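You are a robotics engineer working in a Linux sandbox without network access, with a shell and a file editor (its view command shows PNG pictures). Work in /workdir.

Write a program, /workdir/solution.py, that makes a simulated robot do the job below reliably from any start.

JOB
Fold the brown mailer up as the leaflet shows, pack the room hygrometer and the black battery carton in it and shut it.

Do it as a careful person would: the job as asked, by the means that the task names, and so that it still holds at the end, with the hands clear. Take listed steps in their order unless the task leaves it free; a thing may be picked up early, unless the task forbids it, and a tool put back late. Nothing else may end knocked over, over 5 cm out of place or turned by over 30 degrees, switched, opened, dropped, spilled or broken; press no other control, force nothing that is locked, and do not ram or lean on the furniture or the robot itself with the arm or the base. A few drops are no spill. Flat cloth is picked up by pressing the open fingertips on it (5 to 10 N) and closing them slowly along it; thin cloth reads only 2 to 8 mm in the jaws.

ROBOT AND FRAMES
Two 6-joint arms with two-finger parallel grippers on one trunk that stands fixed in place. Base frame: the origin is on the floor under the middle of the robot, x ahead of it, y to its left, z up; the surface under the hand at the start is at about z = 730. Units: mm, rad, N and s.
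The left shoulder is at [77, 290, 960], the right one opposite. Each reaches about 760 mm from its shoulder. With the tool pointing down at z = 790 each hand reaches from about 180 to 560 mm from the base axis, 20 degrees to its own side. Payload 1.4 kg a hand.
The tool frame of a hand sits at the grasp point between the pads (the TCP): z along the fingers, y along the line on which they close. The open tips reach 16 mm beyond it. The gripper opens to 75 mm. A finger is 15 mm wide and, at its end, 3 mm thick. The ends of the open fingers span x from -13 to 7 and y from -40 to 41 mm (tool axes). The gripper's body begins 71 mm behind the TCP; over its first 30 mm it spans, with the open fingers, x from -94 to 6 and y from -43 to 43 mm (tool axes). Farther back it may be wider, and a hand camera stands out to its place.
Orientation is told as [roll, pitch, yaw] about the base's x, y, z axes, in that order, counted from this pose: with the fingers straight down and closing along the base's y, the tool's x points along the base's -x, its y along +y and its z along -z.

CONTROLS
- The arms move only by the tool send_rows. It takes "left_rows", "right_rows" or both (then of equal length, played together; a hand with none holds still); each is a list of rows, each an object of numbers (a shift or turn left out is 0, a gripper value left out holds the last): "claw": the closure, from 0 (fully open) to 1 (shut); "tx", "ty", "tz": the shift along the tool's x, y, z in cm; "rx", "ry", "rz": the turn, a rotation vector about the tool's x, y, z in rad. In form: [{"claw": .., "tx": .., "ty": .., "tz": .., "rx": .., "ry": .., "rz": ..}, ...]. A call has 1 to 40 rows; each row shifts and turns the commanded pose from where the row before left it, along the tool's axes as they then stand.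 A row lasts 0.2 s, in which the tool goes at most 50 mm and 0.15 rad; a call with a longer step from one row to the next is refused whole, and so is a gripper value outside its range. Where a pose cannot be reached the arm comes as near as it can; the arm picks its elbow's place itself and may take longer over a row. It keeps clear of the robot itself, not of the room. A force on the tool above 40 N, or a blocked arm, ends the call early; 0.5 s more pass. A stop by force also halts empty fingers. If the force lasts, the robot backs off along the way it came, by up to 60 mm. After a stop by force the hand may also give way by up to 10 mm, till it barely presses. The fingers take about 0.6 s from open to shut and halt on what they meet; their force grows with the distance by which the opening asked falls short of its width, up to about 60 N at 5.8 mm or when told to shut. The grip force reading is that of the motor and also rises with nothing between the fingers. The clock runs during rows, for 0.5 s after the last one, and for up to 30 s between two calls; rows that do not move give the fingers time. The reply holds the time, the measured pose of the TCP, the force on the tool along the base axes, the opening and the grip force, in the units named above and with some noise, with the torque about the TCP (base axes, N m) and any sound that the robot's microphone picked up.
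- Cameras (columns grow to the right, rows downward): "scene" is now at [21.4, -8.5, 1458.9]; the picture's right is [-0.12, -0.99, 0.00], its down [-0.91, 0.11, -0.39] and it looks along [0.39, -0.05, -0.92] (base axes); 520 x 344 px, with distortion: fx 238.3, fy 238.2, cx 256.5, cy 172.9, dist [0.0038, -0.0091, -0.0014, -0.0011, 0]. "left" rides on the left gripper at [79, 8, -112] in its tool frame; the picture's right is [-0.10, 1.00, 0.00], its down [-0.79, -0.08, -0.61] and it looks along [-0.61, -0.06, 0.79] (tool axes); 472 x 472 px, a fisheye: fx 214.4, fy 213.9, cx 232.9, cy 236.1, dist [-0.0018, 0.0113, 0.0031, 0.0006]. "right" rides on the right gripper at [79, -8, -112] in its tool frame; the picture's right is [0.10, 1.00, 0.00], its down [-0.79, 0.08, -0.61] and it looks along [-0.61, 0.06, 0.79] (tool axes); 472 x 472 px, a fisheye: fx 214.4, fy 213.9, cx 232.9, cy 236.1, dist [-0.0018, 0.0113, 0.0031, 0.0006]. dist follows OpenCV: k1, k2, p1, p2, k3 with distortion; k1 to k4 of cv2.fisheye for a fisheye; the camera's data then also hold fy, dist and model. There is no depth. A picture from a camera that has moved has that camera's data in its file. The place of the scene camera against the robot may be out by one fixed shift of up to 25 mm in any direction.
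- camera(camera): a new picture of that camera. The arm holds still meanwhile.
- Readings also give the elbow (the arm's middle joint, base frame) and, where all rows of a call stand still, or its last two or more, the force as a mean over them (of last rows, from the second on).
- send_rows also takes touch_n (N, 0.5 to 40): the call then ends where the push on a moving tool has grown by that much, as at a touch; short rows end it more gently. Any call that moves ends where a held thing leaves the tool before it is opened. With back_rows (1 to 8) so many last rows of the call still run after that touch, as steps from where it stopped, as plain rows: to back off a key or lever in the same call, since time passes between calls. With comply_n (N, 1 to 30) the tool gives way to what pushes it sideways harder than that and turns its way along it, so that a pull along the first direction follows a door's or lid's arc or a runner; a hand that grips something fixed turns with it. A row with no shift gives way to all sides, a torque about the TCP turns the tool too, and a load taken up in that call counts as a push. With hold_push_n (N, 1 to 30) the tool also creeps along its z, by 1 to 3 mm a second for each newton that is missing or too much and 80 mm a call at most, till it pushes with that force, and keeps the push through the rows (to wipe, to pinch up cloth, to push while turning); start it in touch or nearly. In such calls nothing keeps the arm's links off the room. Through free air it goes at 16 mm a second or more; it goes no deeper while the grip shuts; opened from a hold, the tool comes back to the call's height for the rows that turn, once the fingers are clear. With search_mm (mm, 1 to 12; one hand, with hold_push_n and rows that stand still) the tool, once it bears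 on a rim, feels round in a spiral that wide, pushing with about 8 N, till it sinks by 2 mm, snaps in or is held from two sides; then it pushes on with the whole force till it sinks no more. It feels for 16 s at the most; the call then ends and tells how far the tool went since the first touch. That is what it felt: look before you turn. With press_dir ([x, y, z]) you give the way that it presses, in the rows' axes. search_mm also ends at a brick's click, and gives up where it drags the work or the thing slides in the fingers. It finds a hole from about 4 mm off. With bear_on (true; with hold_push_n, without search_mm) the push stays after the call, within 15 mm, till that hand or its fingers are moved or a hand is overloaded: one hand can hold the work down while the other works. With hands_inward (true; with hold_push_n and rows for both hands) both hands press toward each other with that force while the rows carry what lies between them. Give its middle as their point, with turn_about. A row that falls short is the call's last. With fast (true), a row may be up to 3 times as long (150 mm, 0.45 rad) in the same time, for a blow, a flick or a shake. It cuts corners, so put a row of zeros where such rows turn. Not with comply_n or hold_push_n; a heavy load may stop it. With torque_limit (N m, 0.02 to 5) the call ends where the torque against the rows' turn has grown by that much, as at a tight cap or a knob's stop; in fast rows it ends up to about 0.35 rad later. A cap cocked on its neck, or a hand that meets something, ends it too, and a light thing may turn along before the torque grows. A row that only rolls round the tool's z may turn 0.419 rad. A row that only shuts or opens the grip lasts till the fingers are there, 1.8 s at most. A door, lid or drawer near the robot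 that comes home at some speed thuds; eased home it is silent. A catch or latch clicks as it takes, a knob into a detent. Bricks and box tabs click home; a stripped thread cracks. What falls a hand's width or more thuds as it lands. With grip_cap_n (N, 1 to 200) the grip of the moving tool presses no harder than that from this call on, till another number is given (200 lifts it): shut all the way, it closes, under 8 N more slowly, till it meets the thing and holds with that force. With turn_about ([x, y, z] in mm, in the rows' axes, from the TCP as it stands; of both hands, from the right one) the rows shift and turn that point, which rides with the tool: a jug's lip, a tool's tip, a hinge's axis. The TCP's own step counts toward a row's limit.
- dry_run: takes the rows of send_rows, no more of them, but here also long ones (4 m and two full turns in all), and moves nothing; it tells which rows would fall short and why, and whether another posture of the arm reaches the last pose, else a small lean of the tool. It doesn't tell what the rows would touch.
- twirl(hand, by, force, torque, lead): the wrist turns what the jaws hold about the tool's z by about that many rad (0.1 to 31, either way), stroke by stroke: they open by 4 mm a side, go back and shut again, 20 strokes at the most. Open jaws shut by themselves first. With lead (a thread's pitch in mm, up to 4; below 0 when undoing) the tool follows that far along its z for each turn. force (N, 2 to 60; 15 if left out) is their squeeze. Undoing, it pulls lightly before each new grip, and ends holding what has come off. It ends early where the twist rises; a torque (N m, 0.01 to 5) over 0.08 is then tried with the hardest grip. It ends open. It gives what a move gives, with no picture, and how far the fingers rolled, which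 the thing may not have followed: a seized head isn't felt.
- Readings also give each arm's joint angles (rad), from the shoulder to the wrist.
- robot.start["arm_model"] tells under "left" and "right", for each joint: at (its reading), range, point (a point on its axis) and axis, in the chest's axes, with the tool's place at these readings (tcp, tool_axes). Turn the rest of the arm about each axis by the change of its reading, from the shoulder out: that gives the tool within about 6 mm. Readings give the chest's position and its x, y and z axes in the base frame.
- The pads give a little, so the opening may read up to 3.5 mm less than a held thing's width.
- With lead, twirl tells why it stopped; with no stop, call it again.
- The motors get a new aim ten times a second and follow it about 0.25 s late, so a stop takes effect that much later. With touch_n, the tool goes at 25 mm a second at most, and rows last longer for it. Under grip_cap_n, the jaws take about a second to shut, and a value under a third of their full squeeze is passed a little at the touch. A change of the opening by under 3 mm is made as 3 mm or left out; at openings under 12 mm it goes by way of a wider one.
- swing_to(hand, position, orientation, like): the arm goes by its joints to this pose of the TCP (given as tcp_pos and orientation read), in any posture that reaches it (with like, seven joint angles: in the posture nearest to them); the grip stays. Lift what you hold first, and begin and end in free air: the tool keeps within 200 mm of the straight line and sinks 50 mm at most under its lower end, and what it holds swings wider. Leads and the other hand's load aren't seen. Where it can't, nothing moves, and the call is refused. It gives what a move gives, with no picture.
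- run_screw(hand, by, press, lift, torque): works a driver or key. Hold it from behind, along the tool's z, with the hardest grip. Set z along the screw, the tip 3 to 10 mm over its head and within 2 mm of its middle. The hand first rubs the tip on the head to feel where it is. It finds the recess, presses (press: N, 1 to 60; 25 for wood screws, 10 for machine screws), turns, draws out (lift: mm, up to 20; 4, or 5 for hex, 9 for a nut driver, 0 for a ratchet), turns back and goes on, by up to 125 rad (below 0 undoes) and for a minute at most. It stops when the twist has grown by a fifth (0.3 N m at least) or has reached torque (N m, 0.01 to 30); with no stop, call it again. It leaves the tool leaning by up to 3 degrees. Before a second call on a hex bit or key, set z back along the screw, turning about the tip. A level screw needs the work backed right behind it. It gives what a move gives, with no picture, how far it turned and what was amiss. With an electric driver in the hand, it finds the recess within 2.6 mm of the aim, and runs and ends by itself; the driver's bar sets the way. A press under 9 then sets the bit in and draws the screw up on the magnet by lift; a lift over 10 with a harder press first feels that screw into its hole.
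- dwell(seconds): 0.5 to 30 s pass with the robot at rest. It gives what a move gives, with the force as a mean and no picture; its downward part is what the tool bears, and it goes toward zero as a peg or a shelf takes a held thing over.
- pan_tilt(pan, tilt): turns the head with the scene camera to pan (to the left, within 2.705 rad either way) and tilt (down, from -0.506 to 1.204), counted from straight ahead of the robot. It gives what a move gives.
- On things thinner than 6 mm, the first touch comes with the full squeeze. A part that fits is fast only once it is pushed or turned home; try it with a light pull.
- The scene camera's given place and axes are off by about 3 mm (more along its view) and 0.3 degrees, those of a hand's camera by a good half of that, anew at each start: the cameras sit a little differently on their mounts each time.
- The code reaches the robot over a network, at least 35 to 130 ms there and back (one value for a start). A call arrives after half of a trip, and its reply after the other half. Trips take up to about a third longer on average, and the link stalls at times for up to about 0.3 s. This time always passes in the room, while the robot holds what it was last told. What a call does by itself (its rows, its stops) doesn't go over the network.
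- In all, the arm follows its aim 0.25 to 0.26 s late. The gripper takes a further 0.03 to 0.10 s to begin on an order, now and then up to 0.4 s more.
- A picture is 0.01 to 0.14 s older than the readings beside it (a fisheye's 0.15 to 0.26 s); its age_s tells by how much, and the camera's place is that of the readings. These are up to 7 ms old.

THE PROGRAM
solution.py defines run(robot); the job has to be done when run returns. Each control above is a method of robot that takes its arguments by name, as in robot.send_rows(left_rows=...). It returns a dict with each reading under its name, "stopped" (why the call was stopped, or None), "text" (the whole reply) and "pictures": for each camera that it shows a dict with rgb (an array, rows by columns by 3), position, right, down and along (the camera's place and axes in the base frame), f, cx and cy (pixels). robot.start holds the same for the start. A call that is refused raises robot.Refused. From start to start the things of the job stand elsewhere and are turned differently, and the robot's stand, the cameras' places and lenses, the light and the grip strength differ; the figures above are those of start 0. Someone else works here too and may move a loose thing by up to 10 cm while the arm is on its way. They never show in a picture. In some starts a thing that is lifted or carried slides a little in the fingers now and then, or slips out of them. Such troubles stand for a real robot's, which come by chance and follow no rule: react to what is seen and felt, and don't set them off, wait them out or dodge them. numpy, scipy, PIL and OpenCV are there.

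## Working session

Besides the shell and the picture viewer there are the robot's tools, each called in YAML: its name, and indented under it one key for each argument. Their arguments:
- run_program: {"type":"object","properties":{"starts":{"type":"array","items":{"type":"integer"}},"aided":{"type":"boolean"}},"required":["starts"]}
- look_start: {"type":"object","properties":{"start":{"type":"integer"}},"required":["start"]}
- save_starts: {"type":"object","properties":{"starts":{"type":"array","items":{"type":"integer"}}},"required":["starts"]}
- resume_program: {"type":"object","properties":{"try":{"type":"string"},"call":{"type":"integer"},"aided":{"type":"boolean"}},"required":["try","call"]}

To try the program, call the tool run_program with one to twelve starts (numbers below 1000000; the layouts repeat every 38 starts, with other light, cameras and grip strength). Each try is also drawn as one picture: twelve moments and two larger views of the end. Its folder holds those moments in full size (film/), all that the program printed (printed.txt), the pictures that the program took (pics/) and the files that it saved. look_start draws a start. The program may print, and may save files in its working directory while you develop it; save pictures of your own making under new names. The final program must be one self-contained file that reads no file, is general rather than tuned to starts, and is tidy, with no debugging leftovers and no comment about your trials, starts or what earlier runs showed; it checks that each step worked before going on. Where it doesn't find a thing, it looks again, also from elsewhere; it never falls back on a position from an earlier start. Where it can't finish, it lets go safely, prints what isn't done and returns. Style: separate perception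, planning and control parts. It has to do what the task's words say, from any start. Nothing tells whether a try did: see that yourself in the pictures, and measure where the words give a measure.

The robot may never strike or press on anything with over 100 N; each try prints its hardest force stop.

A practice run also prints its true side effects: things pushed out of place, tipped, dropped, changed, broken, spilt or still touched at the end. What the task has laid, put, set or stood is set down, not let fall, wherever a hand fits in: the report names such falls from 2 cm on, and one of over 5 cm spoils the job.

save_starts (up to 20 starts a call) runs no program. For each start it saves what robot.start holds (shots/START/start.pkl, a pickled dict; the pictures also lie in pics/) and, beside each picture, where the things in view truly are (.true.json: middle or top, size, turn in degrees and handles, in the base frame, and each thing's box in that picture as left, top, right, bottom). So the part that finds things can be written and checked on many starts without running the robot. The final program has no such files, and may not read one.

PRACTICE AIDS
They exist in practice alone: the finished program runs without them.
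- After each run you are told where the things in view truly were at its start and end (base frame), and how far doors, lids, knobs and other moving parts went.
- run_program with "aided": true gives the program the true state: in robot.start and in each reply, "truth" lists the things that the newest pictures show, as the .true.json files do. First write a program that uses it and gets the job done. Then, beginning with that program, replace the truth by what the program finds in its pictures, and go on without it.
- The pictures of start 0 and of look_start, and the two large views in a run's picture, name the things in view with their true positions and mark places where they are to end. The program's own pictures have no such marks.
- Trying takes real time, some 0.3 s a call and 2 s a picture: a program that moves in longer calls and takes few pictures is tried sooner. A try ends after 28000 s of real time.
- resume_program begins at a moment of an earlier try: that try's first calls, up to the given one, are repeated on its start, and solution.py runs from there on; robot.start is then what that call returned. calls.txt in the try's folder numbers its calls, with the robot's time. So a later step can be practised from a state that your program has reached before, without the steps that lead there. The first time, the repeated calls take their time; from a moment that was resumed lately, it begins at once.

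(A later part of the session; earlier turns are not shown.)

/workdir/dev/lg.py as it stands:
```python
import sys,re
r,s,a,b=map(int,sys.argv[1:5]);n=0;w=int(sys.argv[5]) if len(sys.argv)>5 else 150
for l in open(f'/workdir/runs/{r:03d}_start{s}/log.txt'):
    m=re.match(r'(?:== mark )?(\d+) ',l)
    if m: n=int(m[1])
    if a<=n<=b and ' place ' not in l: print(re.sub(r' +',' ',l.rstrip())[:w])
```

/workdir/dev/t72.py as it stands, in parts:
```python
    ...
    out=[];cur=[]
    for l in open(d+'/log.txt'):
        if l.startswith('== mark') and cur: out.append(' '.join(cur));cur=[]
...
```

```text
truly, at the start (base frame, mm): brown mailer middle [314.0, 4.0, 731.0], turned -67.0 degrees; room hygrometer middle [316.0, 338.0, 740.0], turned -164.0 degrees; brown mailer inside top [317.0, 6.0, 733.0], turned -67.0 degrees; black battery carton middle [366.0, -301.0, 738.0], turned 16.0 degrees; brown mailer left back ear middle [349.0, 166.0, 731.0], turned to 0.0 degrees (shut 90.0, open 0.0); brown mailer left lid wing middle [446.0, 193.0, 731.0], turned to 0.0 degrees (shut 90.0, open 0.0); brown mailer left outer wall middle [258.0, 133.0, 731.0], turned to 0.0 degrees (shut 90.0, open 0.0); brown mailer back wall middle [404.0, 43.0, 731.0], turned to -0.0 degrees (shut 90.0, open 0.0); brown mailer left wall top middle [244.0, 165.0, 731.0], turned to 0.0 degrees (shut 90.0, open 0.0); brown mailer left inner wall middle [231.0, 196.0, 731.0], turned to 0.0 degrees (shut 90.0, open 0.0); brown mailer lid middle [492.0, 81.0, 731.0], turned to 0.0 degrees (shut 90.0, open 0.0); brown mailer left front ear middle [171.0, 90.0, 731.0], turned to -0.0 degrees (shut 90.0, open 0.0); brown mailer tuck flap middle [577.0, 118.0, 731.0], turned to -0.0 degrees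 (shut 90.0, open 0.0); blue plug middle [424.0, -450.0, 736.0], turned 0.0 degrees; brown mailer front wall middle [224.0, -34.0, 731.0], turned to 0.0 degrees (shut 90.0, open 0.0); brown mailer right back ear middle [456.0, -81.0, 731.0], turned to 0.0 degrees (shut 90.0, open 0.0)
truly, at the end (base frame, mm): brown mailer middle [391.0, 13.0, 731.0], turned -92.0 degrees; room hygrometer middle [383.0, 54.0, 743.0], turned -1.0 degrees; black battery carton middle [378.0, -39.0, 741.0], turned 178.0 degrees; blue plug middle [424.0, -450.0, 736.0], turned 0.0 degrees; shield roof middle [445.0, 498.0, 738.0], turned -90.0 degrees; red plug middle [463.0, -478.0, 736.0], turned 0.0 degrees; spacer middle [434.0, 600.0, 743.0], turned -90.0 degrees; yellow plug middle [502.0, -450.0, 736.0], turned 0.0 degrees; spacer middle [478.0, 600.0, 743.0], turned -90.0 degrees; thumb nut middle [518.0, 470.0, 737.0], turned -90.0 degrees; thumb nut middle [518.0, 530.0, 737.0], turned -90.0 degrees; right peg strip middle [500.0, 600.0, 736.0], turned -90.0 degrees; green plug middle [541.0, -480.0, 735.0], turned 0.0 degrees; spacer middle [522.0, 600.0, 743.0], turned -90.0 degrees; shield base middle [465.0, 710.0, 787.0], turned -90.0 degrees; solar cell middle [578.0, 500.0, 735.0], turned -90.0 degrees
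truly, parts that move: brown mailer left back ear turns from 90 (shut) to 0 (open) degrees: 0 at the start, 0 to 167 on the way, 89.6 at the end; brown mailer left lid wing turns from 90 (shut) to 0 (open) degrees: 0 at the start, 0 to 172 on the way, 91.7 at the end; brown mailer left outer wall turns from 90 (shut) to 0 (open) degrees: 0 at the start, 0 to 90.4 on the way, 89.6 at the end; brown mailer back wall turns from 90 (shut) to 0 (open) degrees: -0 at the start, -0.1 to 91.2 on the way, 91 at the end; brown mailer left wall top turns from 90 (shut) to 0 (open) degrees: 0 at the start, 0 to 99.1 on the way, 82.1 at the end; brown mailer left inner wall turns from 90 (shut) to 0 (open) degrees: 0 at the start, 0 to 100.1 on the way, 97.2 at the end; brown mailer lid turns from 90 (shut) to 0 (open) degrees: 0 at the start, -1.2 to 91 on the way, 91 at the end; brown mailer left front ear turns from 90 (shut) to 0 (open) degrees: -0 at the start, -21.9 to 172 on the way, 89.6 at the end

start 66: the program ran to its end; ended at 725 s after 368 calls; force stops 0; side effects: none; picture: runs/118_start66/film.png
truly, at the start (base frame, mm): brown mailer middle [311.0, 97.0, 731.0], turned -64.0 degrees; room hygrometer middle [346.0, 437.0, 740.0], turned 12.0 degrees; brown mailer inside top [315.0, 99.0, 733.0], turned -64.0 degrees; black battery carton middle [358.0, -261.0, 738.0], turned 92.0 degrees; brown mailer right front ear middle [284.0, -67.0, 731.0], turned to -0.0 degrees (shut 90.0, open 0.0); brown mailer front wall middle [224.0, 54.0, 731.0], turned to 0.0 degrees (shut 90.0, open 0.0); brown mailer right outer wall middle [373.0, -29.0, 731.0], turned to 0.0 degrees (shut 90.0, open 0.0); brown mailer right wall top middle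 [389.0, -60.0, 731.0], turned to 0.0 degrees (shut 90.0, open 0.0); brown mailer left wall top middle [234.0, 254.0, 731.0], turned to 0.0 degrees (shut 90.0, open 0.0); brown mailer left back ear middle [339.0, 261.0, 731.0], turned to 0.0 degrees (shut 90.0, open 0.0); brown mailer left inner wall middle [219.0, 285.0, 731.0], turned to 0.0 degrees (shut 90.0, open 0.0); brown mailer left outer wall middle [250.0, 222.0, 731.0], turned to 0.0 degrees (shut 90.0, open 0.0); brown mailer right inner wall middle [404.0, -91.0, 731.0], turned to 0.0 degrees (shut 90.0, open 0.0); brown mailer right back ear middle [458.0, 19.0, 731.0], turned to 0.0 degrees (shut 90.0, open 0.0); brown mailer left front ear middle [165.0, 175.0, 731.0], turned to -0.0 degrees (shut 90.0, open 0.0); brown mailer back wall middle [399.0, 140.0, 731.0], turned to -0.0 degrees (shut 90.0, open 0.0)
truly, at the end (base frame, mm): brown mailer middle [385.0, 60.0, 731.0], turned -90.0 degrees; room hygrometer middle [375.0, 104.0, 743.0], turned 3.0 degrees; black battery carton middle [374.0, 9.0, 741.0], turned 179.0 degrees; blue plug middle [424.0, -400.0, 736.0], turned 0.0 degrees; shield roof middle [445.0, 548.0, 738.0], turned -90.0 degrees; red plug middle [463.0, -428.0, 736.0], turned 0.0 degrees; spacer middle [434.0, 650.0, 743.0], turned -90.0 degrees; thumb nut middle [518.0, 520.0, 737.0], turned -90.0 degrees; yellow plug middle [502.0, -400.0, 736.0], turned 0.0 degrees; spacer middle [478.0, 650.0, 743.0], turned -90.0 degrees; thumb nut middle [518.0, 580.0, 737.0], turned -90.0 degrees; green plug middle [541.0, -430.0, 735.0], turned 0.0 degrees; brown mailer left wall top middle [384.0, 165.0, 795.0], turned to 81.6 degrees (shut 90.0, open 0.0); right peg strip middle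 [500.0, 650.0, 736.0], turned -90.0 degrees; brown mailer left front ear middle [347.0, 165.0, 762.0], turned to 89.6 degrees (shut 90.0, open 0.0); spacer middle [522.0, 650.0, 743.0], turned -90.0 degrees
truly, parts that move: brown mailer right front ear turns from 90 (shut) to 0 (open) degrees: -0 at the start, -12.1 to 171.7 on the way, 89.6 at the end; brown mailer front wall turns from 90 (shut) to 0 (open) degrees: 0 at the start, 0 to 147.6 on the way, 89.2 at the end; brown mailer right outer wall turns from 90 (shut) to 0 (open) degrees: 0 at the start, 0 to 90.4 on the way, 89.6 at the end; brown mailer right wall top turns from 90 (shut) to 0 (open) degrees: 0 at the start, 0 to 99 on the way, 80.8 at the end; brown mailer left wall top turns from 90 (shut) to 0 (open) degrees: 0 at the start, 0 to 98.6 on the way, 81.6 at the end; brown mailer left back ear turns from 90 (shut) to 0 (open) degrees: 0 at the start, 0 to 161.8 on the way, 89.6 at the end; brown mailer left inner wall turns from 90 (shut) to 0 (open) degrees: 0 at the start, 0 to 109.2 on the way, 97.7 at the end; brown mailer left outer wall turns from 90 (shut) to 0 (open) degrees: 0 at the start, -1.3 to 90.4 on the way, 89.6 at the end

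start 68: the program ran to its end; ended at 714 s after 366 calls; force stops 0; side effects: none; picture: runs/118_start68/film.png
truly, at the start (base frame, mm): brown mailer middle [407.0, -16.0, 731.0], turned -51.0 degrees; room hygrometer middle [432.0, 295.0, 740.0], turned 19.0 degrees; brown mailer inside top [410.0, -14.0, 733.0], turned -51.0 degrees; black battery carton middle [509.0, -361.0, 738.0], turned -121.0 degrees; brown mailer right front ear middle [417.0, -182.0, 731.0], turned to -0.0 degrees (shut 90.0, open 0.0); brown mailer left wall top middle [296.0, 119.0, 731.0], turned to 0.0 degrees (shut 90.0, open 0.0); brown mailer left inner wall middle [274.0, 146.0, 731.0], turned to 0.0 degrees (shut 90.0, open 0.0); brown mailer left front ear middle [247.0, 27.0, 731.0], turned to -0.0 degrees (shut 90.0, open 0.0); brown mailer left outer wall middle [318.0, 92.0, 731.0], turned to 0.0 degrees (shut 90.0, open 0.0); brown mailer front wall middle [331.0, -78.0, 731.0], turned to 0.0 degrees (shut 90.0, open 0.0); brown mailer right outer wall middle [495.0, -124.0, 731.0], turned to 0.0 degrees (shut 90.0, open 0.0); brown mailer right wall top middle [518.0, -151.0, 731.0], turned to 0.0 degrees (shut 90.0, open 0.0); brown mailer right inner wall middle [539.0, -178.0, 731.0], turned to 0.0 degrees (shut 90.0, open 0.0); brown mailer left back ear middle [396.0, 150.0, 731.0], turned to 0.0 degrees (shut 90.0, open 0.0); brown mailer right back ear middle [567.0, -59.0, 731.0], turned to 0.0 degrees (shut 90.0, open 0.0); brown mailer back wall middle [483.0, 46.0, 731.0], turned to -0.0 degrees (shut 90.0, open 0.0)
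truly, at the end (base frame, mm): brown mailer middle [402.0, -17.0, 731.0], turned -92.0 degrees; black battery carton middle [392.0, -70.0, 741.0], turned -3.0 degrees; blue plug middle [524.0, -500.0, 736.0], turned 0.0 degrees; spacer middle [534.0, 550.0, 743.0], turned -90.0 degrees; shield roof middle [545.0, 448.0, 738.0], turned -90.0 degrees; red plug middle [563.0, -528.0, 736.0], turned 0.0 degrees; spacer middle [578.0, 550.0, 743.0], turned -90.0 degrees; yellow plug middle [602.0, -500.0, 736.0], turned 0.0 degrees; brown mailer right wall top middle [399.0, -122.0, 795.0], turned to 80.6 degrees (shut 90.0, open 0.0); right peg strip middle [600.0, 550.0, 736.0], turned -90.0 degrees; shield base middle [565.0, 660.0, 787.0], turned -90.0 degrees; thumb nut middle [618.0, 480.0, 737.0], turned -90.0 degrees; thumb nut middle [618.0, 420.0, 737.0], turned -90.0 degrees; brown mailer right outer wall middle [399.0, -126.0, 763.0], turned to 89.6 degrees (shut 90.0, open 0.0); spacer middle [622.0, 550.0, 743.0], turned -90.0 degrees; brown mailer right inner wall middle [399.0, -119.0, 765.0], turned to 98.6 degrees (shut 90.0, open 0.0)
truly, parts that move: brown mailer right front ear turns from 90 (shut) to 0 (open) degrees: -0 at the start, -25.5 to 171.7 on the way, 89.6 at the end; brown mailer left wall top turns from 90 (shut) to 0 (open) degrees: 0 at the start, 0 to 99.5 on the way, 83.1 at the end; brown mailer left inner wall turns from 90 (shut) to 0 (open) degrees: 0 at the start, 0 to 106.2 on the way, 96.2 at the end; brown mailer left front ear turns from 90 (shut) to 0 (open) degrees: -0 at the start, -25.5 to 172 on the way, 89.6 at the end; brown mailer left outer wall turns from 90 (shut) to 0 (open) degrees: 0 at the start, 0 to 90.4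 on the way, 89.6 at the end; brown mailer front wall turns from 90 (shut) to 0 (open) degrees: 0 at the start, 0 to 147.7 on the way, 89.2 at the end; brown mailer right outer wall turns from 90 (shut) to 0 (open) degrees: 0 at the start, -1.9 to 90.4 on the way, 89.6 at the end; brown mailer right wall top turns from 90 (shut) to 0 (open) degrees: 0 at the start, -0.3 to 99.6 on the way, 80.6 at the end

start 70: the program ran to its end; ended at 1032 s after 610 calls; force stops 0; side effects: none; picture: runs/118_start70/film.png
truly, at the start (base frame, mm): brown mailer middle [403.0, -67.0, 731.0], turned -103.0 degrees; room hygrometer middle [456.0, 305.0, 740.0], turned -108.0 degrees; brown mailer inside top [407.0, -68.0, 733.0], turned -103.0 degrees; black battery carton middle [478.0, -382.0, 738.0], turned -84.0 degrees; brown mailer left front ear middle [339.0, 86.0, 731.0], turned to -0.0 degrees (shut 90.0, open 0.0); brown mailer front wall middle [308.0, -45.0, 731.0], turned to 0.0 degrees (shut 90.0, open 0.0); blue plug middle [524.0, -500.0, 736.0], turned 0.0 degrees; brown mailer left outer wall middle [435.0, 69.0, 731.0], turned to 0.0 degrees (shut 90.0, open 0.0); brown mailer left wall top middle [443.0, 103.0, 731.0], turned to 0.0 degrees (shut 90.0, open 0.0); brown mailer left inner wall middle [450.0, 136.0, 731.0], turned to 0.0 degrees (shut 90.0, open 0.0); red plug middle [563.0, -528.0, 736.0], turned 0.0 degrees; brown mailer right inner wall middle [355.0, -271.0, 731.0], turned to 0.0 degrees (shut 90.0, open 0.0); brown mailer right front ear middle [278.0, -176.0, 731.0], turned to -0.0 degrees (shut 90.0, open 0.0); yellow plug middle [602.0, -500.0, 736.0], turned 0.0 degrees; brown mailer left back ear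 middle [528.0, 42.0, 731.0], turned to 0.0 degrees (shut 90.0, open 0.0); brown mailer right wall top middle [363.0, -237.0, 731.0], turned to 0.0 degrees (shut 90.0, open 0.0)
truly, at the end (base frame, mm): brown mailer middle [426.0, -20.0, 731.0], turned -87.0 degrees; room hygrometer middle [414.0, 18.0, 743.0], turned -176.0 degrees; black battery carton middle [417.0, -66.0, 741.0], turned 2.0 degrees; blue plug middle [524.0, -500.0, 736.0], turned 0.0 degrees; spacer middle [534.0, 550.0, 743.0], turned -90.0 degrees; shield roof middle [545.0, 448.0, 738.0], turned -90.0 degrees; red plug middle [563.0, -528.0, 736.0], turned 0.0 degrees; spacer middle [578.0, 550.0, 743.0], turned -90.0 degrees; yellow plug middle [602.0, -500.0, 736.0], turned 0.0 degrees; right peg strip middle [600.0, 550.0, 736.0], turned -90.0 degrees; shield base middle [565.0, 660.0, 787.0], turned -90.0 degrees; thumb nut middle [618.0, 480.0, 737.0], turned -90.0 degrees; thumb nut middle [618.0, 420.0, 737.0], turned -90.0 degrees; brown mailer right wall top middle [430.0, -125.0, 795.0], turned to 80.7 degrees (shut 90.0, open 0.0); spacer middle [622.0, 550.0, 743.0], turned -90.0 degrees; brown mailer right outer wall middle [430.0, -128.0, 763.0], turned to 89.6 degrees (shut 90.0, open 0.0)
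truly, parts that move: brown mailer left front ear turns from 90 (shut) to 0 (open) degrees: -0 at the start, -22 to 171.9 on the way, 89.6 at the end; brown mailer front wall turns from 90 (shut) to 0 (open) degrees: 0 at the start, 0 to 146.5 on the way, 89.2 at the end; brown mailer left outer wall turns from 90 (shut) to 0 (open) degrees: 0 at the start, 0 to 90.4 on the way, 89.6 at the end; brown mailer left wall top turns from 90 (shut) to 0 (open) degrees: 0 at the start, 0 to 98.2 on the way, 81.9 at the end; brown mailer left inner wall turns from 90 (shut) to 0 (open) degrees: 0 at the start, 0 to 110.3 on the way, 97.4 at the end; brown mailer right inner wall turns from 90 (shut) to 0 (open) degrees: 0 at the start, -0.1 to 110.5 on the way, 98.6 at the end; brown mailer right front ear turns from 90 (shut) to 0 (open) degrees: -0 at the start, -22 to 170.9 on the way, 89.6 at the end; brown mailer left back ear turns from 90 (shut) to 0 (open) degrees: 0 at the start, 0 to 172 on the way, 89.6 at the end

start 71: the program ran to its end; ended at 718 s after 371 calls; force stops 0; side effects: none; picture: runs/118_start71/film.png
truly, at the start (base frame, mm): brown mailer middle [316.0, 45.0, 731.0], turned -85.0 degrees; room hygrometer middle [335.0, 432.0, 740.0], turned -175.0 degrees; brown mailer inside top [320.0, 45.0, 733.0], turned -85.0 degrees; black battery carton middle [345.0, -243.0, 738.0], turned -122.0 degrees; brown mailer left back ear middle [400.0, 188.0, 731.0], turned to 0.0 degrees (shut 90.0, open 0.0); brown mailer left wall top middle [299.0, 219.0, 731.0], turned to 0.0 degrees (shut 90.0, open 0.0); brown mailer left outer wall middle [303.0, 184.0, 731.0], turned to 0.0 degrees (shut 90.0, open 0.0); brown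 mailer left inner wall middle [296.0, 253.0, 731.0], turned to 0.0 degrees (shut 90.0, open 0.0); brown mailer right front ear middle [233.0, -98.0, 731.0], turned to -0.0 degrees (shut 90.0, open 0.0); brown mailer right outer wall middle [329.0, -94.0, 731.0], turned to 0.0 degrees (shut 90.0, open 0.0); brown mailer right wall top middle [333.0, -129.0, 731.0], turned to 0.0 degrees (shut 90.0, open 0.0); brown mailer left lid wing middle [500.0, 184.0, 731.0], turned to 0.0 degrees (shut 90.0, open 0.0); brown mailer right inner wall middle [336.0, -163.0, 731.0], turned to 0.0 degrees (shut 90.0, open 0.0); brown mailer front wall middle [219.0, 36.0, 731.0], turned to 0.0 degrees (shut 90.0, open 0.0); brown mailer left front ear middle [207.0, 170.0, 731.0], turned to -0.0 degrees (shut 90.0, open 0.0); brown mailer back wall middle [414.0, 54.0, 731.0], turned to -0.0 degrees (shut 90.0, open 0.0)
truly, at the end (base frame, mm): brown mailer middle [393.0, 58.0, 731.0], turned -91.0 degrees; room hygrometer middle [385.0, 95.0, 743.0], turned 1.0 degrees; black battery carton middle [383.0, 12.0, 741.0], turned -2.0 degrees; blue plug middle [424.0, -400.0, 736.0], turned 0.0 degrees; shield roof middle [445.0, 548.0, 738.0], turned -90.0 degrees; red plug middle [463.0, -428.0, 736.0], turned 0.0 degrees; spacer middle [434.0, 650.0, 743.0], turned -90.0 degrees; thumb nut middle [518.0, 520.0, 737.0], turned -90.0 degrees; yellow plug middle [502.0, -400.0, 736.0], turned 0.0 degrees; spacer middle [478.0, 650.0, 743.0], turned -90.0 degrees; thumb nut middle [518.0, 580.0, 737.0], turned -90.0 degrees; green plug middle [541.0, -430.0, 735.0], turned 0.0 degrees; right peg strip middle [500.0, 650.0, 736.0], turned -90.0 degrees; spacer middle [522.0, 650.0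, 743.0], turned -90.0 degrees; brown mailer left wall top middle [395.0, 163.0, 795.0], turned to 81.9 degrees (shut 90.0, open 0.0); brown mailer left front ear middle [358.0, 164.0, 762.0], turned to 89.6 degrees (shut 90.0, open 0.0)
truly, parts that move: brown mailer left back ear turns from 90 (shut) to 0 (open) degrees: 0 at the start, 0 to 166.7 on the way, 89.6 at the end; brown mailer left wall top turns from 90 (shut) to 0 (open) degrees: 0 at the start, 0 to 98.7 on the way, 81.9 at the end; brown mailer left outer wall turns from 90 (shut) to 0 (open) degrees: 0 at the start, 0 to 90.4 on the way, 89.6 at the end; brown mailer left inner wall turns from 90 (shut) to 0 (open) degrees: 0 at the start, 0 to 109 on the way, 97.4 at the end; brown mailer right front ear turns from 90 (shut) to 0 (open) degrees: -0 at the start, -26.5 to 171.5 on the way, 89.6 at the end; brown mailer right outer wall turns from 90 (shut) to 0 (open) degrees: 0 at the start, 0 to 90.4 on the way, 89.6 at the end; brown mailer right wall top turns from 90 (shut) to 0 (open) degrees: 0 at the start, 0 to 98.9 on the way, 80.2 at the end; brown mailer left lid wing turns from 90 (shut) to 0 (open) degrees: 0 at the start, 0 to 172 on the way, 91 at the end

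start 72: the program ran to its end; ended at 740 s after 368 calls; force stops 0; side effects: none; picture: runs/118_start72/film.png
truly, at the start (base frame, mm): brown mailer middle [369.0, -147.0, 731.0], turned -55.0 degrees; room hygrometer middle [363.0, 228.0, 740.0], turned 160.0 degrees; brown mailer inside top [372.0, -145.0, 733.0], turned -55.0 degrees; black battery carton middle [391.0, -428.0, 738.0], turned 140.0 degrees; brown mailer left wall top middle [269.0, -3.0, 731.0], turned to 0.0 degrees (shut 90.0, open 0.0); brown mailer left inner wall middle [250.0, 25.0, 731.0], turned to 0.0 degrees (shut 90.0, open 0.0); brown mailer left outer wall middle [289.0, -32.0, 731.0], turned to 0.0 degrees (shut 90.0, open 0.0); brown mailer right front ear middle [366.0, -313.0, 731.0], turned to -0.0 degrees (shut 90.0, open 0.0); brown mailer left back ear middle [371.0, 19.0, 731.0], turned to 0.0 degrees (shut 90.0, open 0.0); brown mailer left front ear middle [212.0, -91.0, 731.0], turned to -0.0 degrees (shut 90.0, open 0.0); brown mailer right wall top middle [468.0, -291.0, 731.0], turned to 0.0 degrees (shut 90.0, open 0.0); brown mailer right inner wall middle [488.0, -319.0, 731.0], turned to 0.0 degrees (shut 90.0, open 0.0); brown mailer right outer wall middle [449.0, -262.0, 731.0], turned to 0.0 degrees (shut 90.0, open 0.0); brown mailer front wall middle [288.0, -203.0, 731.0], turned to 0.0 degrees (shut 90.0, open 0.0); brown mailer back wall middle [449.0, -91.0, 731.0], turned to -0.0 degrees (shut 90.0, open 0.0); brown mailer left lid wing middle [461.0, 64.0, 731.0], turned to 0.0 degrees (shut 90.0, open 0.0)
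truly, at the end (base frame, mm): brown mailer middle [418.0, -106.0, 731.0], turned -89.0 degrees; black battery carton middle [409.0, -150.0, 741.0], turned 179.0 degrees; spacer middle [484.0, 500.0, 743.0], turned -90.0 degrees; blue plug middle [474.0, -550.0, 736.0], turned 0.0 degrees; shield roof middle [495.0, 398.0, 738.0], turned -90.0 degrees; spacer middle [528.0, 500.0, 743.0], turned -90.0 degrees; brown mailer right wall top middle [419.0, -211.0, 795.0], turned to 81.1 degrees (shut 90.0, open 0.0); red plug middle [513.0, -578.0, 736.0], turned 0.0 degrees; shield base middle [515.0, 610.0, 787.0], turned -90.0 degrees; brown mailer right outer wall middle [419.0, -214.0, 763.0], turned to 89.6 degrees (shut 90.0, open 0.0); right peg strip middle [550.0, 500.0, 736.0], turned -90.0 degrees; brown mailer right inner wall middle [419.0, -207.0, 765.0], turned to 98.1 degrees (shut 90.0, open 0.0); brown mailer right lid wing middle [418.0, -201.0, 769.0], turned to 93.7 degrees (shut 90.0, open 0.0); yellow plug middle [552.0, -550.0, 736.0], turned 0.0 degrees; spacer middle [572.0, 500.0, 743.0], turned -90.0 degrees; thumb nut middle [568.0, 430.0, 737.0], turned -90.0 degrees
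truly, parts that move: brown mailer left wall top turns from 90 (shut) to 0 (open) degrees: 0 at the start, 0 to 98.8 on the way, 83.4 at the end; brown mailer left inner wall turns from 90 (shut) to 0 (open) degrees: 0 at the start, 0 to 99.6 on the way, 95.9 at the end; brown mailer left outer wall turns from 90 (shut) to 0 (open) degrees: 0 at the start, 0 to 90.4 on the way, 89.6 at the end; brown mailer right front ear turns from 90 (shut) to 0 (open) degrees: -0 at the start, -24.3 to 171.9 on the way, 89.6 at the end; brown mailer left back ear turns from 90 (shut) to 0 (open) degrees: 0 at the start, 0 to 172 on the way, 89.6 at the end; brown mailer left front ear turns from 90 (shut) to 0 (open) degrees: -0 at the start, -24.3 to 172 on the way, 89.6 at the end; brown mailer right wall top turns from 90 (shut) to 0 (open) degrees: 0 at the start, 0 to 99.4 on the way, 81.1 at the end; brown mailer right inner wall turns from 90 (shut) to 0 (open) degrees: 0 at the start, 0 to 99.6 on the way, 98.1 at the end

start 73: the program ran to its end; ended at 709 s after 378 calls; force stops 0; side effects: none; picture: runs/118_start73/film.png
truly, at the start (base frame, mm): brown mailer middle [422.0, -53.0, 731.0], turned -117.0 degrees; room hygrometer middle [514.0, 362.0, 740.0], turned -80.0 degrees; brown mailer inside top [426.0, -55.0, 733.0], turned -117.0 degrees; black battery carton middle [462.0, -300.0, 738.0], turned -104.0 degrees; brown mailer right inner wall middle [327.0, -239.0, 731.0], turned to 0.0 degrees (shut 90.0, open 0.0); shield roof middle [545.0, 498.0, 738.0], turned -90.0 degrees; blue plug middle [524.0, -450.0, 736.0], turned 0.0 degrees; brown mailer right wall top middle [343.0, -209.0, 731.0], turned to 0.0 degrees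 (shut 90.0, open 0.0); spacer middle [534.0, 600.0, 743.0], turned -90.0 degrees; red plug middle [563.0, -478.0, 736.0], turned 0.0 degrees; brown mailer right outer wall middle [359.0, -177.0, 731.0], turned to 0.0 degrees (shut 90.0, open 0.0); brown mailer right back ear middle [447.0, -217.0, 731.0], turned to 0.0 degrees (shut 90.0, open 0.0); spacer middle [578.0, 600.0, 743.0], turned -90.0 degrees; thumb nut middle [618.0, 470.0, 737.0], turned -90.0 degrees; brown mailer right front ear middle [275.0, -129.0, 731.0], turned to -0.0 degrees (shut 90.0, open 0.0); yellow plug middle [602.0, -450.0, 736.0], turned 0.0 degrees
truly, at the end (base frame, mm): black battery carton middle [387.0, -44.0, 741.0], turned -2.0 degrees; blue plug middle [524.0, -450.0, 736.0], turned 0.0 degrees; shield roof middle [545.0, 498.0, 738.0], turned -90.0 degrees; spacer middle [534.0, 600.0, 743.0], turned -90.0 degrees; red plug middle [563.0, -478.0, 736.0], turned 0.0 degrees; spacer middle [578.0, 600.0, 743.0], turned -90.0 degrees; yellow plug middle [602.0, -450.0, 736.0], turned 0.0 degrees; thumb nut middle [618.0, 470.0, 737.0], turned -90.0 degrees; thumb nut middle [618.0, 530.0, 737.0], turned -90.0 degrees; right peg strip middle [600.0, 600.0, 736.0], turned -90.0 degrees; brown mailer left wall top middle [403.0, 105.0, 795.0], turned to 80.3 degrees (shut 90.0, open 0.0); brown mailer right wall top middle [400.0, -105.0, 795.0], turned to 80.9 degrees (shut 90.0, open 0.0); brown mailer left front ear middle [366.0, 105.0, 762.0], turned to 89.6 degrees (shut 90.0, open 0.0); spacer middle [622.0, 600.0, 743.0], turned -90.0 degrees; shield base middle [565.0, 710.0, 787.0], turned -90.0 degrees; brown mailer left outer wall middle [403.0, 108.0, 763.0],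 turned to 89.6 degrees (shut 90.0, open 0.0)
truly, parts that move: brown mailer right inner wall turns from 90 (shut) to 0 (open) degrees: 0 at the start, 0 to 110.7 on the way, 98.3 at the end; brown mailer right wall top turns from 90 (shut) to 0 (open) degrees: 0 at the start, 0 to 98 on the way, 80.9 at the end; brown mailer right outer wall turns from 90 (shut) to 0 (open) degrees: 0 at the start, 0 to 90.4 on the way, 89.6 at the end; brown mailer right back ear turns from 90 (shut) to 0 (open) degrees: 0 at the start, 0 to 172 on the way, 89.6 at the end; brown mailer right front ear turns from 90 (shut) to 0 (open) degrees: -0 at the start, -20.9 to 172 on the way, 89.6 at the end; brown mailer left front ear turns from 90 (shut) to 0 (open) degrees: -0 at the start, -20.9 to 171.6 on the way, 89.6 at the end; brown mailer left inner wall turns from 90 (shut) to 0 (open) degrees: 0 at the start, 0 to 108.1 on the way, 98.9 at the end; brown mailer left wall top turns from 90 (shut) to 0 (open) degrees: 0 at the start, 0 to 99.1 on the way, 80.3 at the end

start 74: the program ran to its end; ended at 695 s after 370 calls; force stops 0; side effects: none; picture: runs/118_start74/film.png
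truly, at the start (base frame, mm): brown mailer middle [454.0, 24.0, 731.0], turned -136.0 degrees; room hygrometer middle [491.0, 297.0, 740.0], turned -106.0 degrees; brown mailer inside top [457.0, 21.0, 733.0], turned -136.0 degrees; black battery carton middle [458.0, -345.0, 738.0], turned 143.0 degrees; brown mailer right inner wall middle [304.0, -121.0, 731.0], turned to 0.0 degrees (shut 90.0, open 0.0); brown mailer right wall top middle [328.0, -97.0, 731.0], turned to 0.0 degrees (shut 90.0, open 0.0); brown mailer right outer wall middle [353.0, -73.0, 731.0], turned to 0.0 degrees (shut 90.0, open 0.0); brown mailer right front ear middle [290.0, 0.0, 731.0], turned to -0.0 degrees (shut 90.0, open 0.0); brown mailer right back ear middle [424.0, -139.0, 731.0], turned to 0.0 degrees (shut 90.0, open 0.0); brown mailer right lid wing middle [503.0, -201.0, 731.0], turned to 0.0 degrees (shut 90.0, open 0.0); brown mailer front wall middle [386.0, 95.0, 731.0], turned to 0.0 degrees (shut 90.0, open 0.0); brown mailer back wall middle [522.0, -46.0, 731.0], turned to -0.0 degrees (shut 90.0, open 0.0); brown mailer lid middle [589.0, -116.0, 731.0], turned to 0.0 degrees (shut 90.0, open 0.0); shield roof middle [545.0, 448.0, 738.0], turned -90.0 degrees; spacer middle [534.0, 550.0, 743.0], turned -90.0 degrees; brown mailer left outer wall middle [555.0, 122.0, 731.0], turned to 0.0 degrees (shut 90.0, open 0.0)
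truly, at the end (base frame, mm): brown mailer middle [272.0, -176.0, 798.0], turned -89.0 degrees; room hygrometer middle [399.0, 26.0, 740.0], turned 180.0 degrees; brown mailer inside top [273.0, -176.0, 794.0], turned -89.0 degrees; black battery carton middle [459.0, -345.0, 738.0], turned 143.0 degrees; brown mailer right outer wall middle [305.0, -284.0, 798.0], turned to 89.6 degrees (shut 90.0, open 0.0); brown mailer right inner wall middle [307.0, -276.0, 798.0], turned to 98.4 degrees (shut 90.0, open 0.0); brown mailer front wall middle [303.0, -175.0, 865.0], turned to 89.5 degrees (shut 90.0, open 0.0); brown mailer right lid wing middle [403.0, -294.0, 732.0], turned to 0.9 degrees (shut 90.0, open 0.0); blue plug middle [524.0, -500.0, 736.0], turned 0.0 degrees; spacer middle [534.0, 550.0, 743.0], turned -90.0 degrees; shield roof middle [545.0, 448.0, 738.0], turned -90.0 degrees; red plug middle [563.0, -528.0, 736.0], turned 0.0 degrees; spacer middle [578.0, 550.0, 743.0], turned -90.0 degrees; yellow plug middle [602.0, -500.0, 736.0], turned 0.0 degrees; brown mailer lid middle [400.0, -173.0, 732.0], turned to 0.2 degrees (shut 90.0, open 0.0); right peg strip middle [600.0, 550.0, 736.0], turned -90.0 degrees
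truly, parts that move: brown mailer right inner wall turns from 90 (shut) to 0 (open) degrees: 0 at the start, 0 to 110.2 on the way, 98.4 at the end; brown mailer right wall top turns from 90 (shut) to 0 (open) degrees: 0 at the start, 0 to 98.9 on the way, 80.9 at the end; brown mailer right outer wall turns from 90 (shut) to 0 (open) degrees: 0 at the start, 0 to 90.4 on the way, 89.6 at the end; brown mailer right front ear turns from 90 (shut) to 0 (open) degrees: -0 at the start, -23.1 to 171.6 on the way, 89.6 at the end; brown mailer right back ear turns from 90 (shut) to 0 (open) degrees: 0 at the start, 0 to 172 on the way, 89.6 at the end; brown mailer right lid wing turns from 90 (shut) to 0 (open) degrees: 0 at the start, 0 to 1.3 on the way, 0.9 at the end; brown mailer front wall turns from 90 (shut) to 0 (open) degrees: 0 at the start, 0 to 146.8 on the way, 89.5 at the end; brown mailer back wall turns from 90 (shut) to 0 (open) degrees: -0 at the start, -0.3 to 90.1 on the way, 90.1 at the end

start 75: the program ran to its end; ended at 689 s after 363 calls; force stops 0; side effects: none; picture: runs/118_start75/film.png
truly, at the start (base frame, mm): brown mailer middle [362.0, 122.0, 731.0], turned -57.0 degrees; room hygrometer middle [358.0, 413.0, 740.0], turned 78.0 degrees; brown mailer inside top [365.0, 124.0, 733.0], turned -57.0 degrees; black battery carton middle [365.0, -259.0, 738.0], turned 132.0 degrees; brown mailer left outer wall middle [287.0, 240.0, 731.0], turned to 0.0 degrees (shut 90.0, open 0.0); brown mailer left wall top middle [268.0, 269.0, 731.0], turned to 0.0 degrees (shut 90.0, open 0.0); brown mailer left back ear middle [371.0, 287.0, 731.0], turned to 0.0 degrees (shut 90.0, open 0.0); brown mailer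 left inner wall middle [249.0, 298.0, 731.0], turned to 0.0 degrees (shut 90.0, open 0.0); brown mailer right front ear middle [353.0, -44.0, 731.0], turned to -0.0 degrees (shut 90.0, open 0.0); brown mailer left front ear middle [208.0, 183.0, 731.0], turned to -0.0 degrees (shut 90.0, open 0.0); brown mailer back wall middle [445.0, 175.0, 731.0], turned to -0.0 degrees (shut 90.0, open 0.0); brown mailer front wall middle [280.0, 69.0, 731.0], turned to 0.0 degrees (shut 90.0, open 0.0); brown mailer left lid wing middle [462.0, 329.0, 731.0], turned to 0.0 degrees (shut 90.0, open 0.0); brown mailer right outer wall middle [437.0, 4.0, 731.0], turned to 0.0 degrees (shut 90.0, open 0.0); brown mailer lid middle [526.0, 227.0, 731.0], turned to 0.0 degrees (shut 90.0, open 0.0); brown mailer right wall top middle [456.0, -26.0, 731.0], turned to 0.0 degrees (shut 90.0, open 0.0)
truly, at the end (base frame, mm): brown mailer middle [371.0, 74.0, 731.0], turned -93.0 degrees; blue plug middle [474.0, -400.0, 736.0], turned 0.0 degrees; shield roof middle [495.0, 548.0, 738.0], turned -90.0 degrees; red plug middle [513.0, -428.0, 736.0], turned 0.0 degrees; spacer middle [484.0, 650.0, 743.0], turned -90.0 degrees; brown mailer left wall top middle [377.0, 179.0, 795.0], turned to 82.1 degrees (shut 90.0, open 0.0); brown mailer left front ear middle [340.0, 181.0, 762.0], turned to 89.6 degrees (shut 90.0, open 0.0); yellow plug middle [552.0, -400.0, 736.0], turned 0.0 degrees; brown mailer left outer wall middle [377.0, 183.0, 763.0], turned to 89.6 degrees (shut 90.0, open 0.0); brown mailer left inner wall middle [377.0, 176.0, 764.0], turned to 97.2 degrees (shut 90.0, open 0.0); thumb nut middle [568.0, 520.0, 737.0], turned -90.0 degrees; brown mailer left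 lid wing middle [376.0, 171.0, 769.0], turned to 91.8 degrees (shut 90.0, open 0.0); spacer middle [528.0, 650.0, 743.0], turned -90.0 degrees; thumb nut middle [568.0, 580.0, 737.0], turned -90.0 degrees; green plug middle [591.0, -430.0, 735.0], turned 0.0 degrees; right peg strip middle [550.0, 650.0, 736.0], turned -90.0 degrees
truly, parts that move: brown mailer left outer wall turns from 90 (shut) to 0 (open) degrees: 0 at the start, -0.8 to 90.4 on the way, 89.6 at the end; brown mailer left wall top turns from 90 (shut) to 0 (open) degrees: 0 at the start, 0 to 99.3 on the way, 82.1 at the end; brown mailer left back ear turns from 90 (shut) to 0 (open) degrees: 0 at the start, 0 to 166.6 on the way, 89.6 at the end; brown mailer left inner wall turns from 90 (shut) to 0 (open) degrees: 0 at the start, 0 to 109.6 on the way, 97.2 at the end; brown mailer right front ear turns from 90 (shut) to 0 (open) degrees: -0 at the start, -26 to 172 on the way, 89.6 at the end; brown mailer left front ear turns from 90 (shut) to 0 (open) degrees: -0 at the start, -26 to 167.8 on the way, 89.6 at the end; brown mailer back wall turns from 90 (shut) to 0 (open) degrees: -0 at the start, -0.1 to 91.2 on the way, 91.1 at the end; brown mailer front wall turns from 90 (shut) to 0 (open) degrees: 0 at the start, 0 to 147.8 on the way, 89.2 at the end
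```

```bash
cd /workdir; grep '!!\|EXC\|END' runs/118_*/log.txt | sed 's#runs/118_start##; s#/log.txt##' | cut -c1-230
```

```text
54:!! Trouble in packing the battery carton: the black battery carton is not where it was ['pack_carton:146', 'pack:139', 'pick:498']
54:!! The mailer is folded, packed and shut. 
54:END 436 L=91 T=89 B=91 lw=90 rw=94 rfe=90 rt=82 ro=90 ri=98 lbe=90 rbe=90 F=89 lfe=90 lt=82 li=98 lo=90
60:!! The mailer is folded, packed and shut. 
60:END 388 li=98 lt=82 lo=90 lfe=90 lbe=90 lw=91 rfe=90 rt=80 ro=90 ri=99 F=89 rbe=90 B=91 L=91 T=89 rw=95
62:!! Trouble in raising the front wall: stopped in row 4 (left hand): the arm was blocked (hand on something outside); the commanded pose is now the measured one ['raise_front:62', 'pinch_front:161', 'move:196', 'play:178']
62:!! The mailer is folded, packed and shut. 
62:END 413 rt=82 ri=97 lo=90 ro=90 lt=81 lbe=90 li=98 rfe=90 lfe=90 rbe=90 B=91 F=89 lw=90 L=91 T=88 rw=94
64:!! Trouble in packing the hygrometer: stopped in row 5 (left hand): the held thing left the tool; the commanded pose is now the measured one ['pack_hygrometer:143', 'pack:139', 'put_in:519', 'move:196']
64:!! The mailer is folded, packed and shut. 
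64:END 387 lbe=90 lw=92 lo=90 B=91 lt=82 li=97 L=91 lfe=90 T=89 F=89 rbe=90 rfe=90 rt=80 ri=99 ro=90 rw=95
66:!! The mailer is folded, packed and shut. 
66:END 368 rfe=90 F=89 ro=90 rt=81 lt=82 lbe=90 li=98 lo=90 ri=98 rbe=90 lfe=90 B=91 lw=91 L=91 rw=94 T=89
68:!! The mailer is folded, packed and shut. 
68:END 366 rfe=90 lt=83 li=96 lfe=90 lo=90 F=89 ro=90 rt=81 ri=99 lbe=90 rbe=90 B=91 lw=89 L=91 T=89 rw=96
70:!! The mailer is folded, packed and shut. 
70:END 610 lfe=90 F=89 lo=90 lt=82 li=97 ri=99 rfe=90 lbe=90 rt=81 ro=90 rbe=90 rw=94 B=91 lw=92 L=91 T=89
71:!! The mailer is folded, packed and shut. 
71:END 371 lbe=90 lt=82 lo=90 li=97 rfe=90 ro=90 rt=80 lw=91 ri=99 F=89 lfe=90 B=91 rbe=90 L=91 T=88 rw=94
72:!! The mailer is folded, packed and shut. 
72:END 368 lt=83 li=96 lo=90 rfe=90 lbe=90 lfe=90 rt=81 ri=98 ro=90 F=89 B=91 lw=91 rbe=90 L=91 T=89 rw=94
73:!! The mailer is folded, packed and shut. 
73:END 378 ri=98 rt=81 ro=90 rbe=90 rfe=90 lfe=90 li=99 lt=80 lo=90 rw=94 lbe=90 B=91 F=89 L=91 T=89 lw=90
74:!! Trouble in packing the hygrometer: the room hygrometer is not where it was ['pack_hygrometer:143', 'pack:139', 'pick:498']
74:!! Trouble in packing the hygrometer: the mailer was not found ['pack_hygrometer:143', 'pack:130', 'search:264']
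74:!! Trouble in packing the hygrometer: the mailer was not found ['take_stock:73', 'search:264']
74:!! Trouble in packing the hygrometer: the mailer was not found ['take_stock:73', 'search:264']
74:!! Not done: packing the hygrometer; packing the battery carton; folding the lid's wings; shutting the lid 
74:END 370 ri=98 rt=81 ro=90 rfe=90 rbe=90 rw=1 F=90 B=90 L=0 lo=90 lfe=90 lt=82 li=98 lbe=90 lw=1 T=1
75:!! The mailer is folded, packed and shut. 
75:END 363 lo=90 lt=82 lbe=90 li=97 rfe=90 lfe=90 B=91 F=89 lw=92 ro=90 L=91 rt=80 ri=99 rbe=90 T=89 rw=95
```

View /workdir/runs/118_start74/film.png

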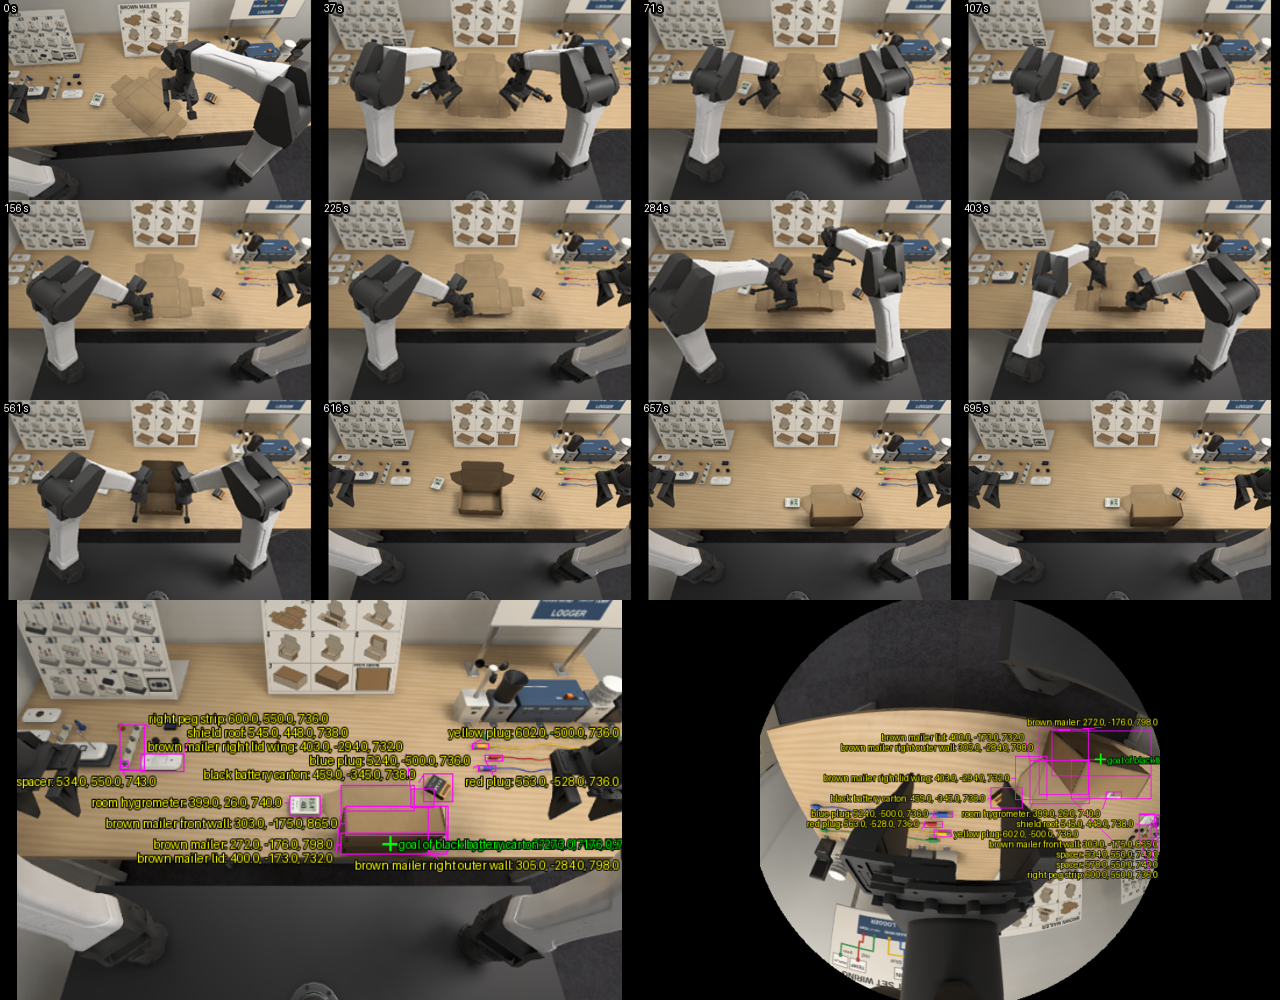

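```bash
cd /workdir; python3 dev/lg.py 118 74 326 362 250
```

```text
326 let_go:25 l -319,75,101 e-1,1,1 F0,0,-2 g74 box0,5,1,y-0
327 rise:41 l -319,75,121 e-1,2,2 F0,0,-1 g74 box0,5,1,y-0
328 <lambda>:44 l -500,-141,239 e-3,-2,-1 F-1,2,1 g74 box0,5,1,y-0 [spacer -576,166,13,y2]
329 <lambda>:44 l -486,-138,223 e11,1,-17 r-1,-3,0 F-1,0,0 g74 box0,5,1,y-0 [mb nut -447,210,7,y2]
330 <lambda>:44 l -485,-137,223 e-2,-2,5 F0,-2,2 g74 box0,5,1,y-0 [mb nut -507,208,7,y2]
331 LOOK s q0.77 c0 n89 at 396,-21,-92 box0,5,1,y-0 L~0(-1)/0.3
332 overlook:63 l -107,-100,209 e0,-1,-1 F-2,-2,-2 g74 box0,5,1,y-0
333 LOOK l q0.79 c2 n57 s54,54,52,45,21 tip -110,-107,209 box-2,0,1,y-0 L~-1(-1)/0.4
334 take_stock:81 l -498,-149,240 e0,-3,1 F2,-3,-2 g74 box-2,0,1,y-0
335 overlook:63 r 112,-98,208 e-1,-1,-2 F1,-3,-1 g75 box-2,0,1,y-0
336 LOOK r q0.72 c1 n59 s43,44,43,37,20 tip 113,-99,208 box-2,0,1,y-0 L~0(-1)/0.4
337 take_stock:81 r 462,-120,238 e1,-2,-1 F-2,-2,-1 g75 box-2,0,1,y-0
== mark 337 pack_hygrometer 401,-23,-92 t615
338 pack:129 l -498,-146,240 e1,-1,0 F2,-1,-2 g74 r 459,-118,239 e-1,-1,-1 F-2,-2,-1 g75 box-2,0,1,y-0
339 LOOK s q0.77 c0 n88 at 398,-22,-92 box-1,2,1,y-0
341 SPOT s ometer 524,228,-104 off 3,1,y2
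342 pick:494 l -251,117,87 e2,-2,-3 F0,-3,0 g74 box-1,2,1,y-0
343 pick:495 l -253,120,89 e0,1,-1 F0,3,0 g74 box-1,2,1,y-0
344 SPOT l ometer 520,224,-106 off -1,-3,y0
345 pick:494 l -250,110,35 e-1,-5,-5 F0,1,1 g74 box-1,2,1,y-0
346 pick:495 l -250,120,43 e0,5,3 F0,-1,0 g74 box-1,2,1,y-0
347 SPOT l ometer 516,222,-106 off -5,-5,y0
348 pick:494 l -250,108,35 e-3,-3,-5 F1,4,-1 g74 box-1,2,1,y-0
349 pick:495 l -248,112,40 e0,1,0 F-1,0,-2 g74 box-1,2,1,y-0
350 SPOT l ometer 518,220,-108 off -3,-7,y-2
351 pick:502 l -247,106,-4 e-2,-7,-6 F-1,1,8 g74 box-1,2,1,y-0 [spacer -576,120,13,y2]
352 pick:506 l -247,114,-1 e-2,1,2 F0,0,0 g74 box-1,2,1,y-0
353 pick:507 l -246,117,0 e-1,4,2 F0,1,0 g54/14 box-1,2,1,y-0
354 pick:509 l -247,110,26 e-2,-3,-5 F0,1,-2 g54/13 box-1,2,1,y-0 [ometer -255,110,36,y-15,t2]
== mark 354 put_in 398,-22,-92 t636
355 put_in:519 l -175,-7,83 e0,0,-1 F0,0,-3 g54/13 box44,-21,1,y10 B=90 lw=2 [ometer -180,-3,93,y-88,t5]
356 LOOK l q0.42 c1 n27 tip -175,-5,83 box44,-21,1,y9
357 put_in:522 l -38,-9,82 e-1,-2,-2 F-4,-4,0 g54/13 box142,-36,1,y6 [ometer -44,-6,91,y-89,t5]
358 set_down:530 l -41,-7,2 e-4,0,-2 F0,1,7 g54/10 box157,-122,68,y2,t90 F=90 [ometer -48,0,12,y-89,t4]
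359 set_down:531 l -42,-2,5 e0,5,3 F2,1,-1 g66 box157,-122,68,y2,t90
360 put_in:524 l -42,-4,85 e-5,3,1 F-1,0,-2 g75 box157,-122,68,y2,t90
361 pack:129 l -499,-141,239 e0,-1,-1 F-1,0,-1 g75 r 461,-117,239 e0,0,-1 F-1,-1,-1 g75 box157,-122,68,y2,t90 [spacer -576,166,13,y1]
362 LOOK s q0.14 BAD c1 n91 at 398,-22,-91 box157,-122,68,y2,t90
362 LOOK s q0.26 BAD c1 n64 s-21,-19,-21,-28,-22 at 398,-22,-91 box157,-122,68,y2,t90
!! Trouble in packing the hygrometer: the mailer was not found ['pack_hygrometer:143', 'pack:130', 'search:264']
```

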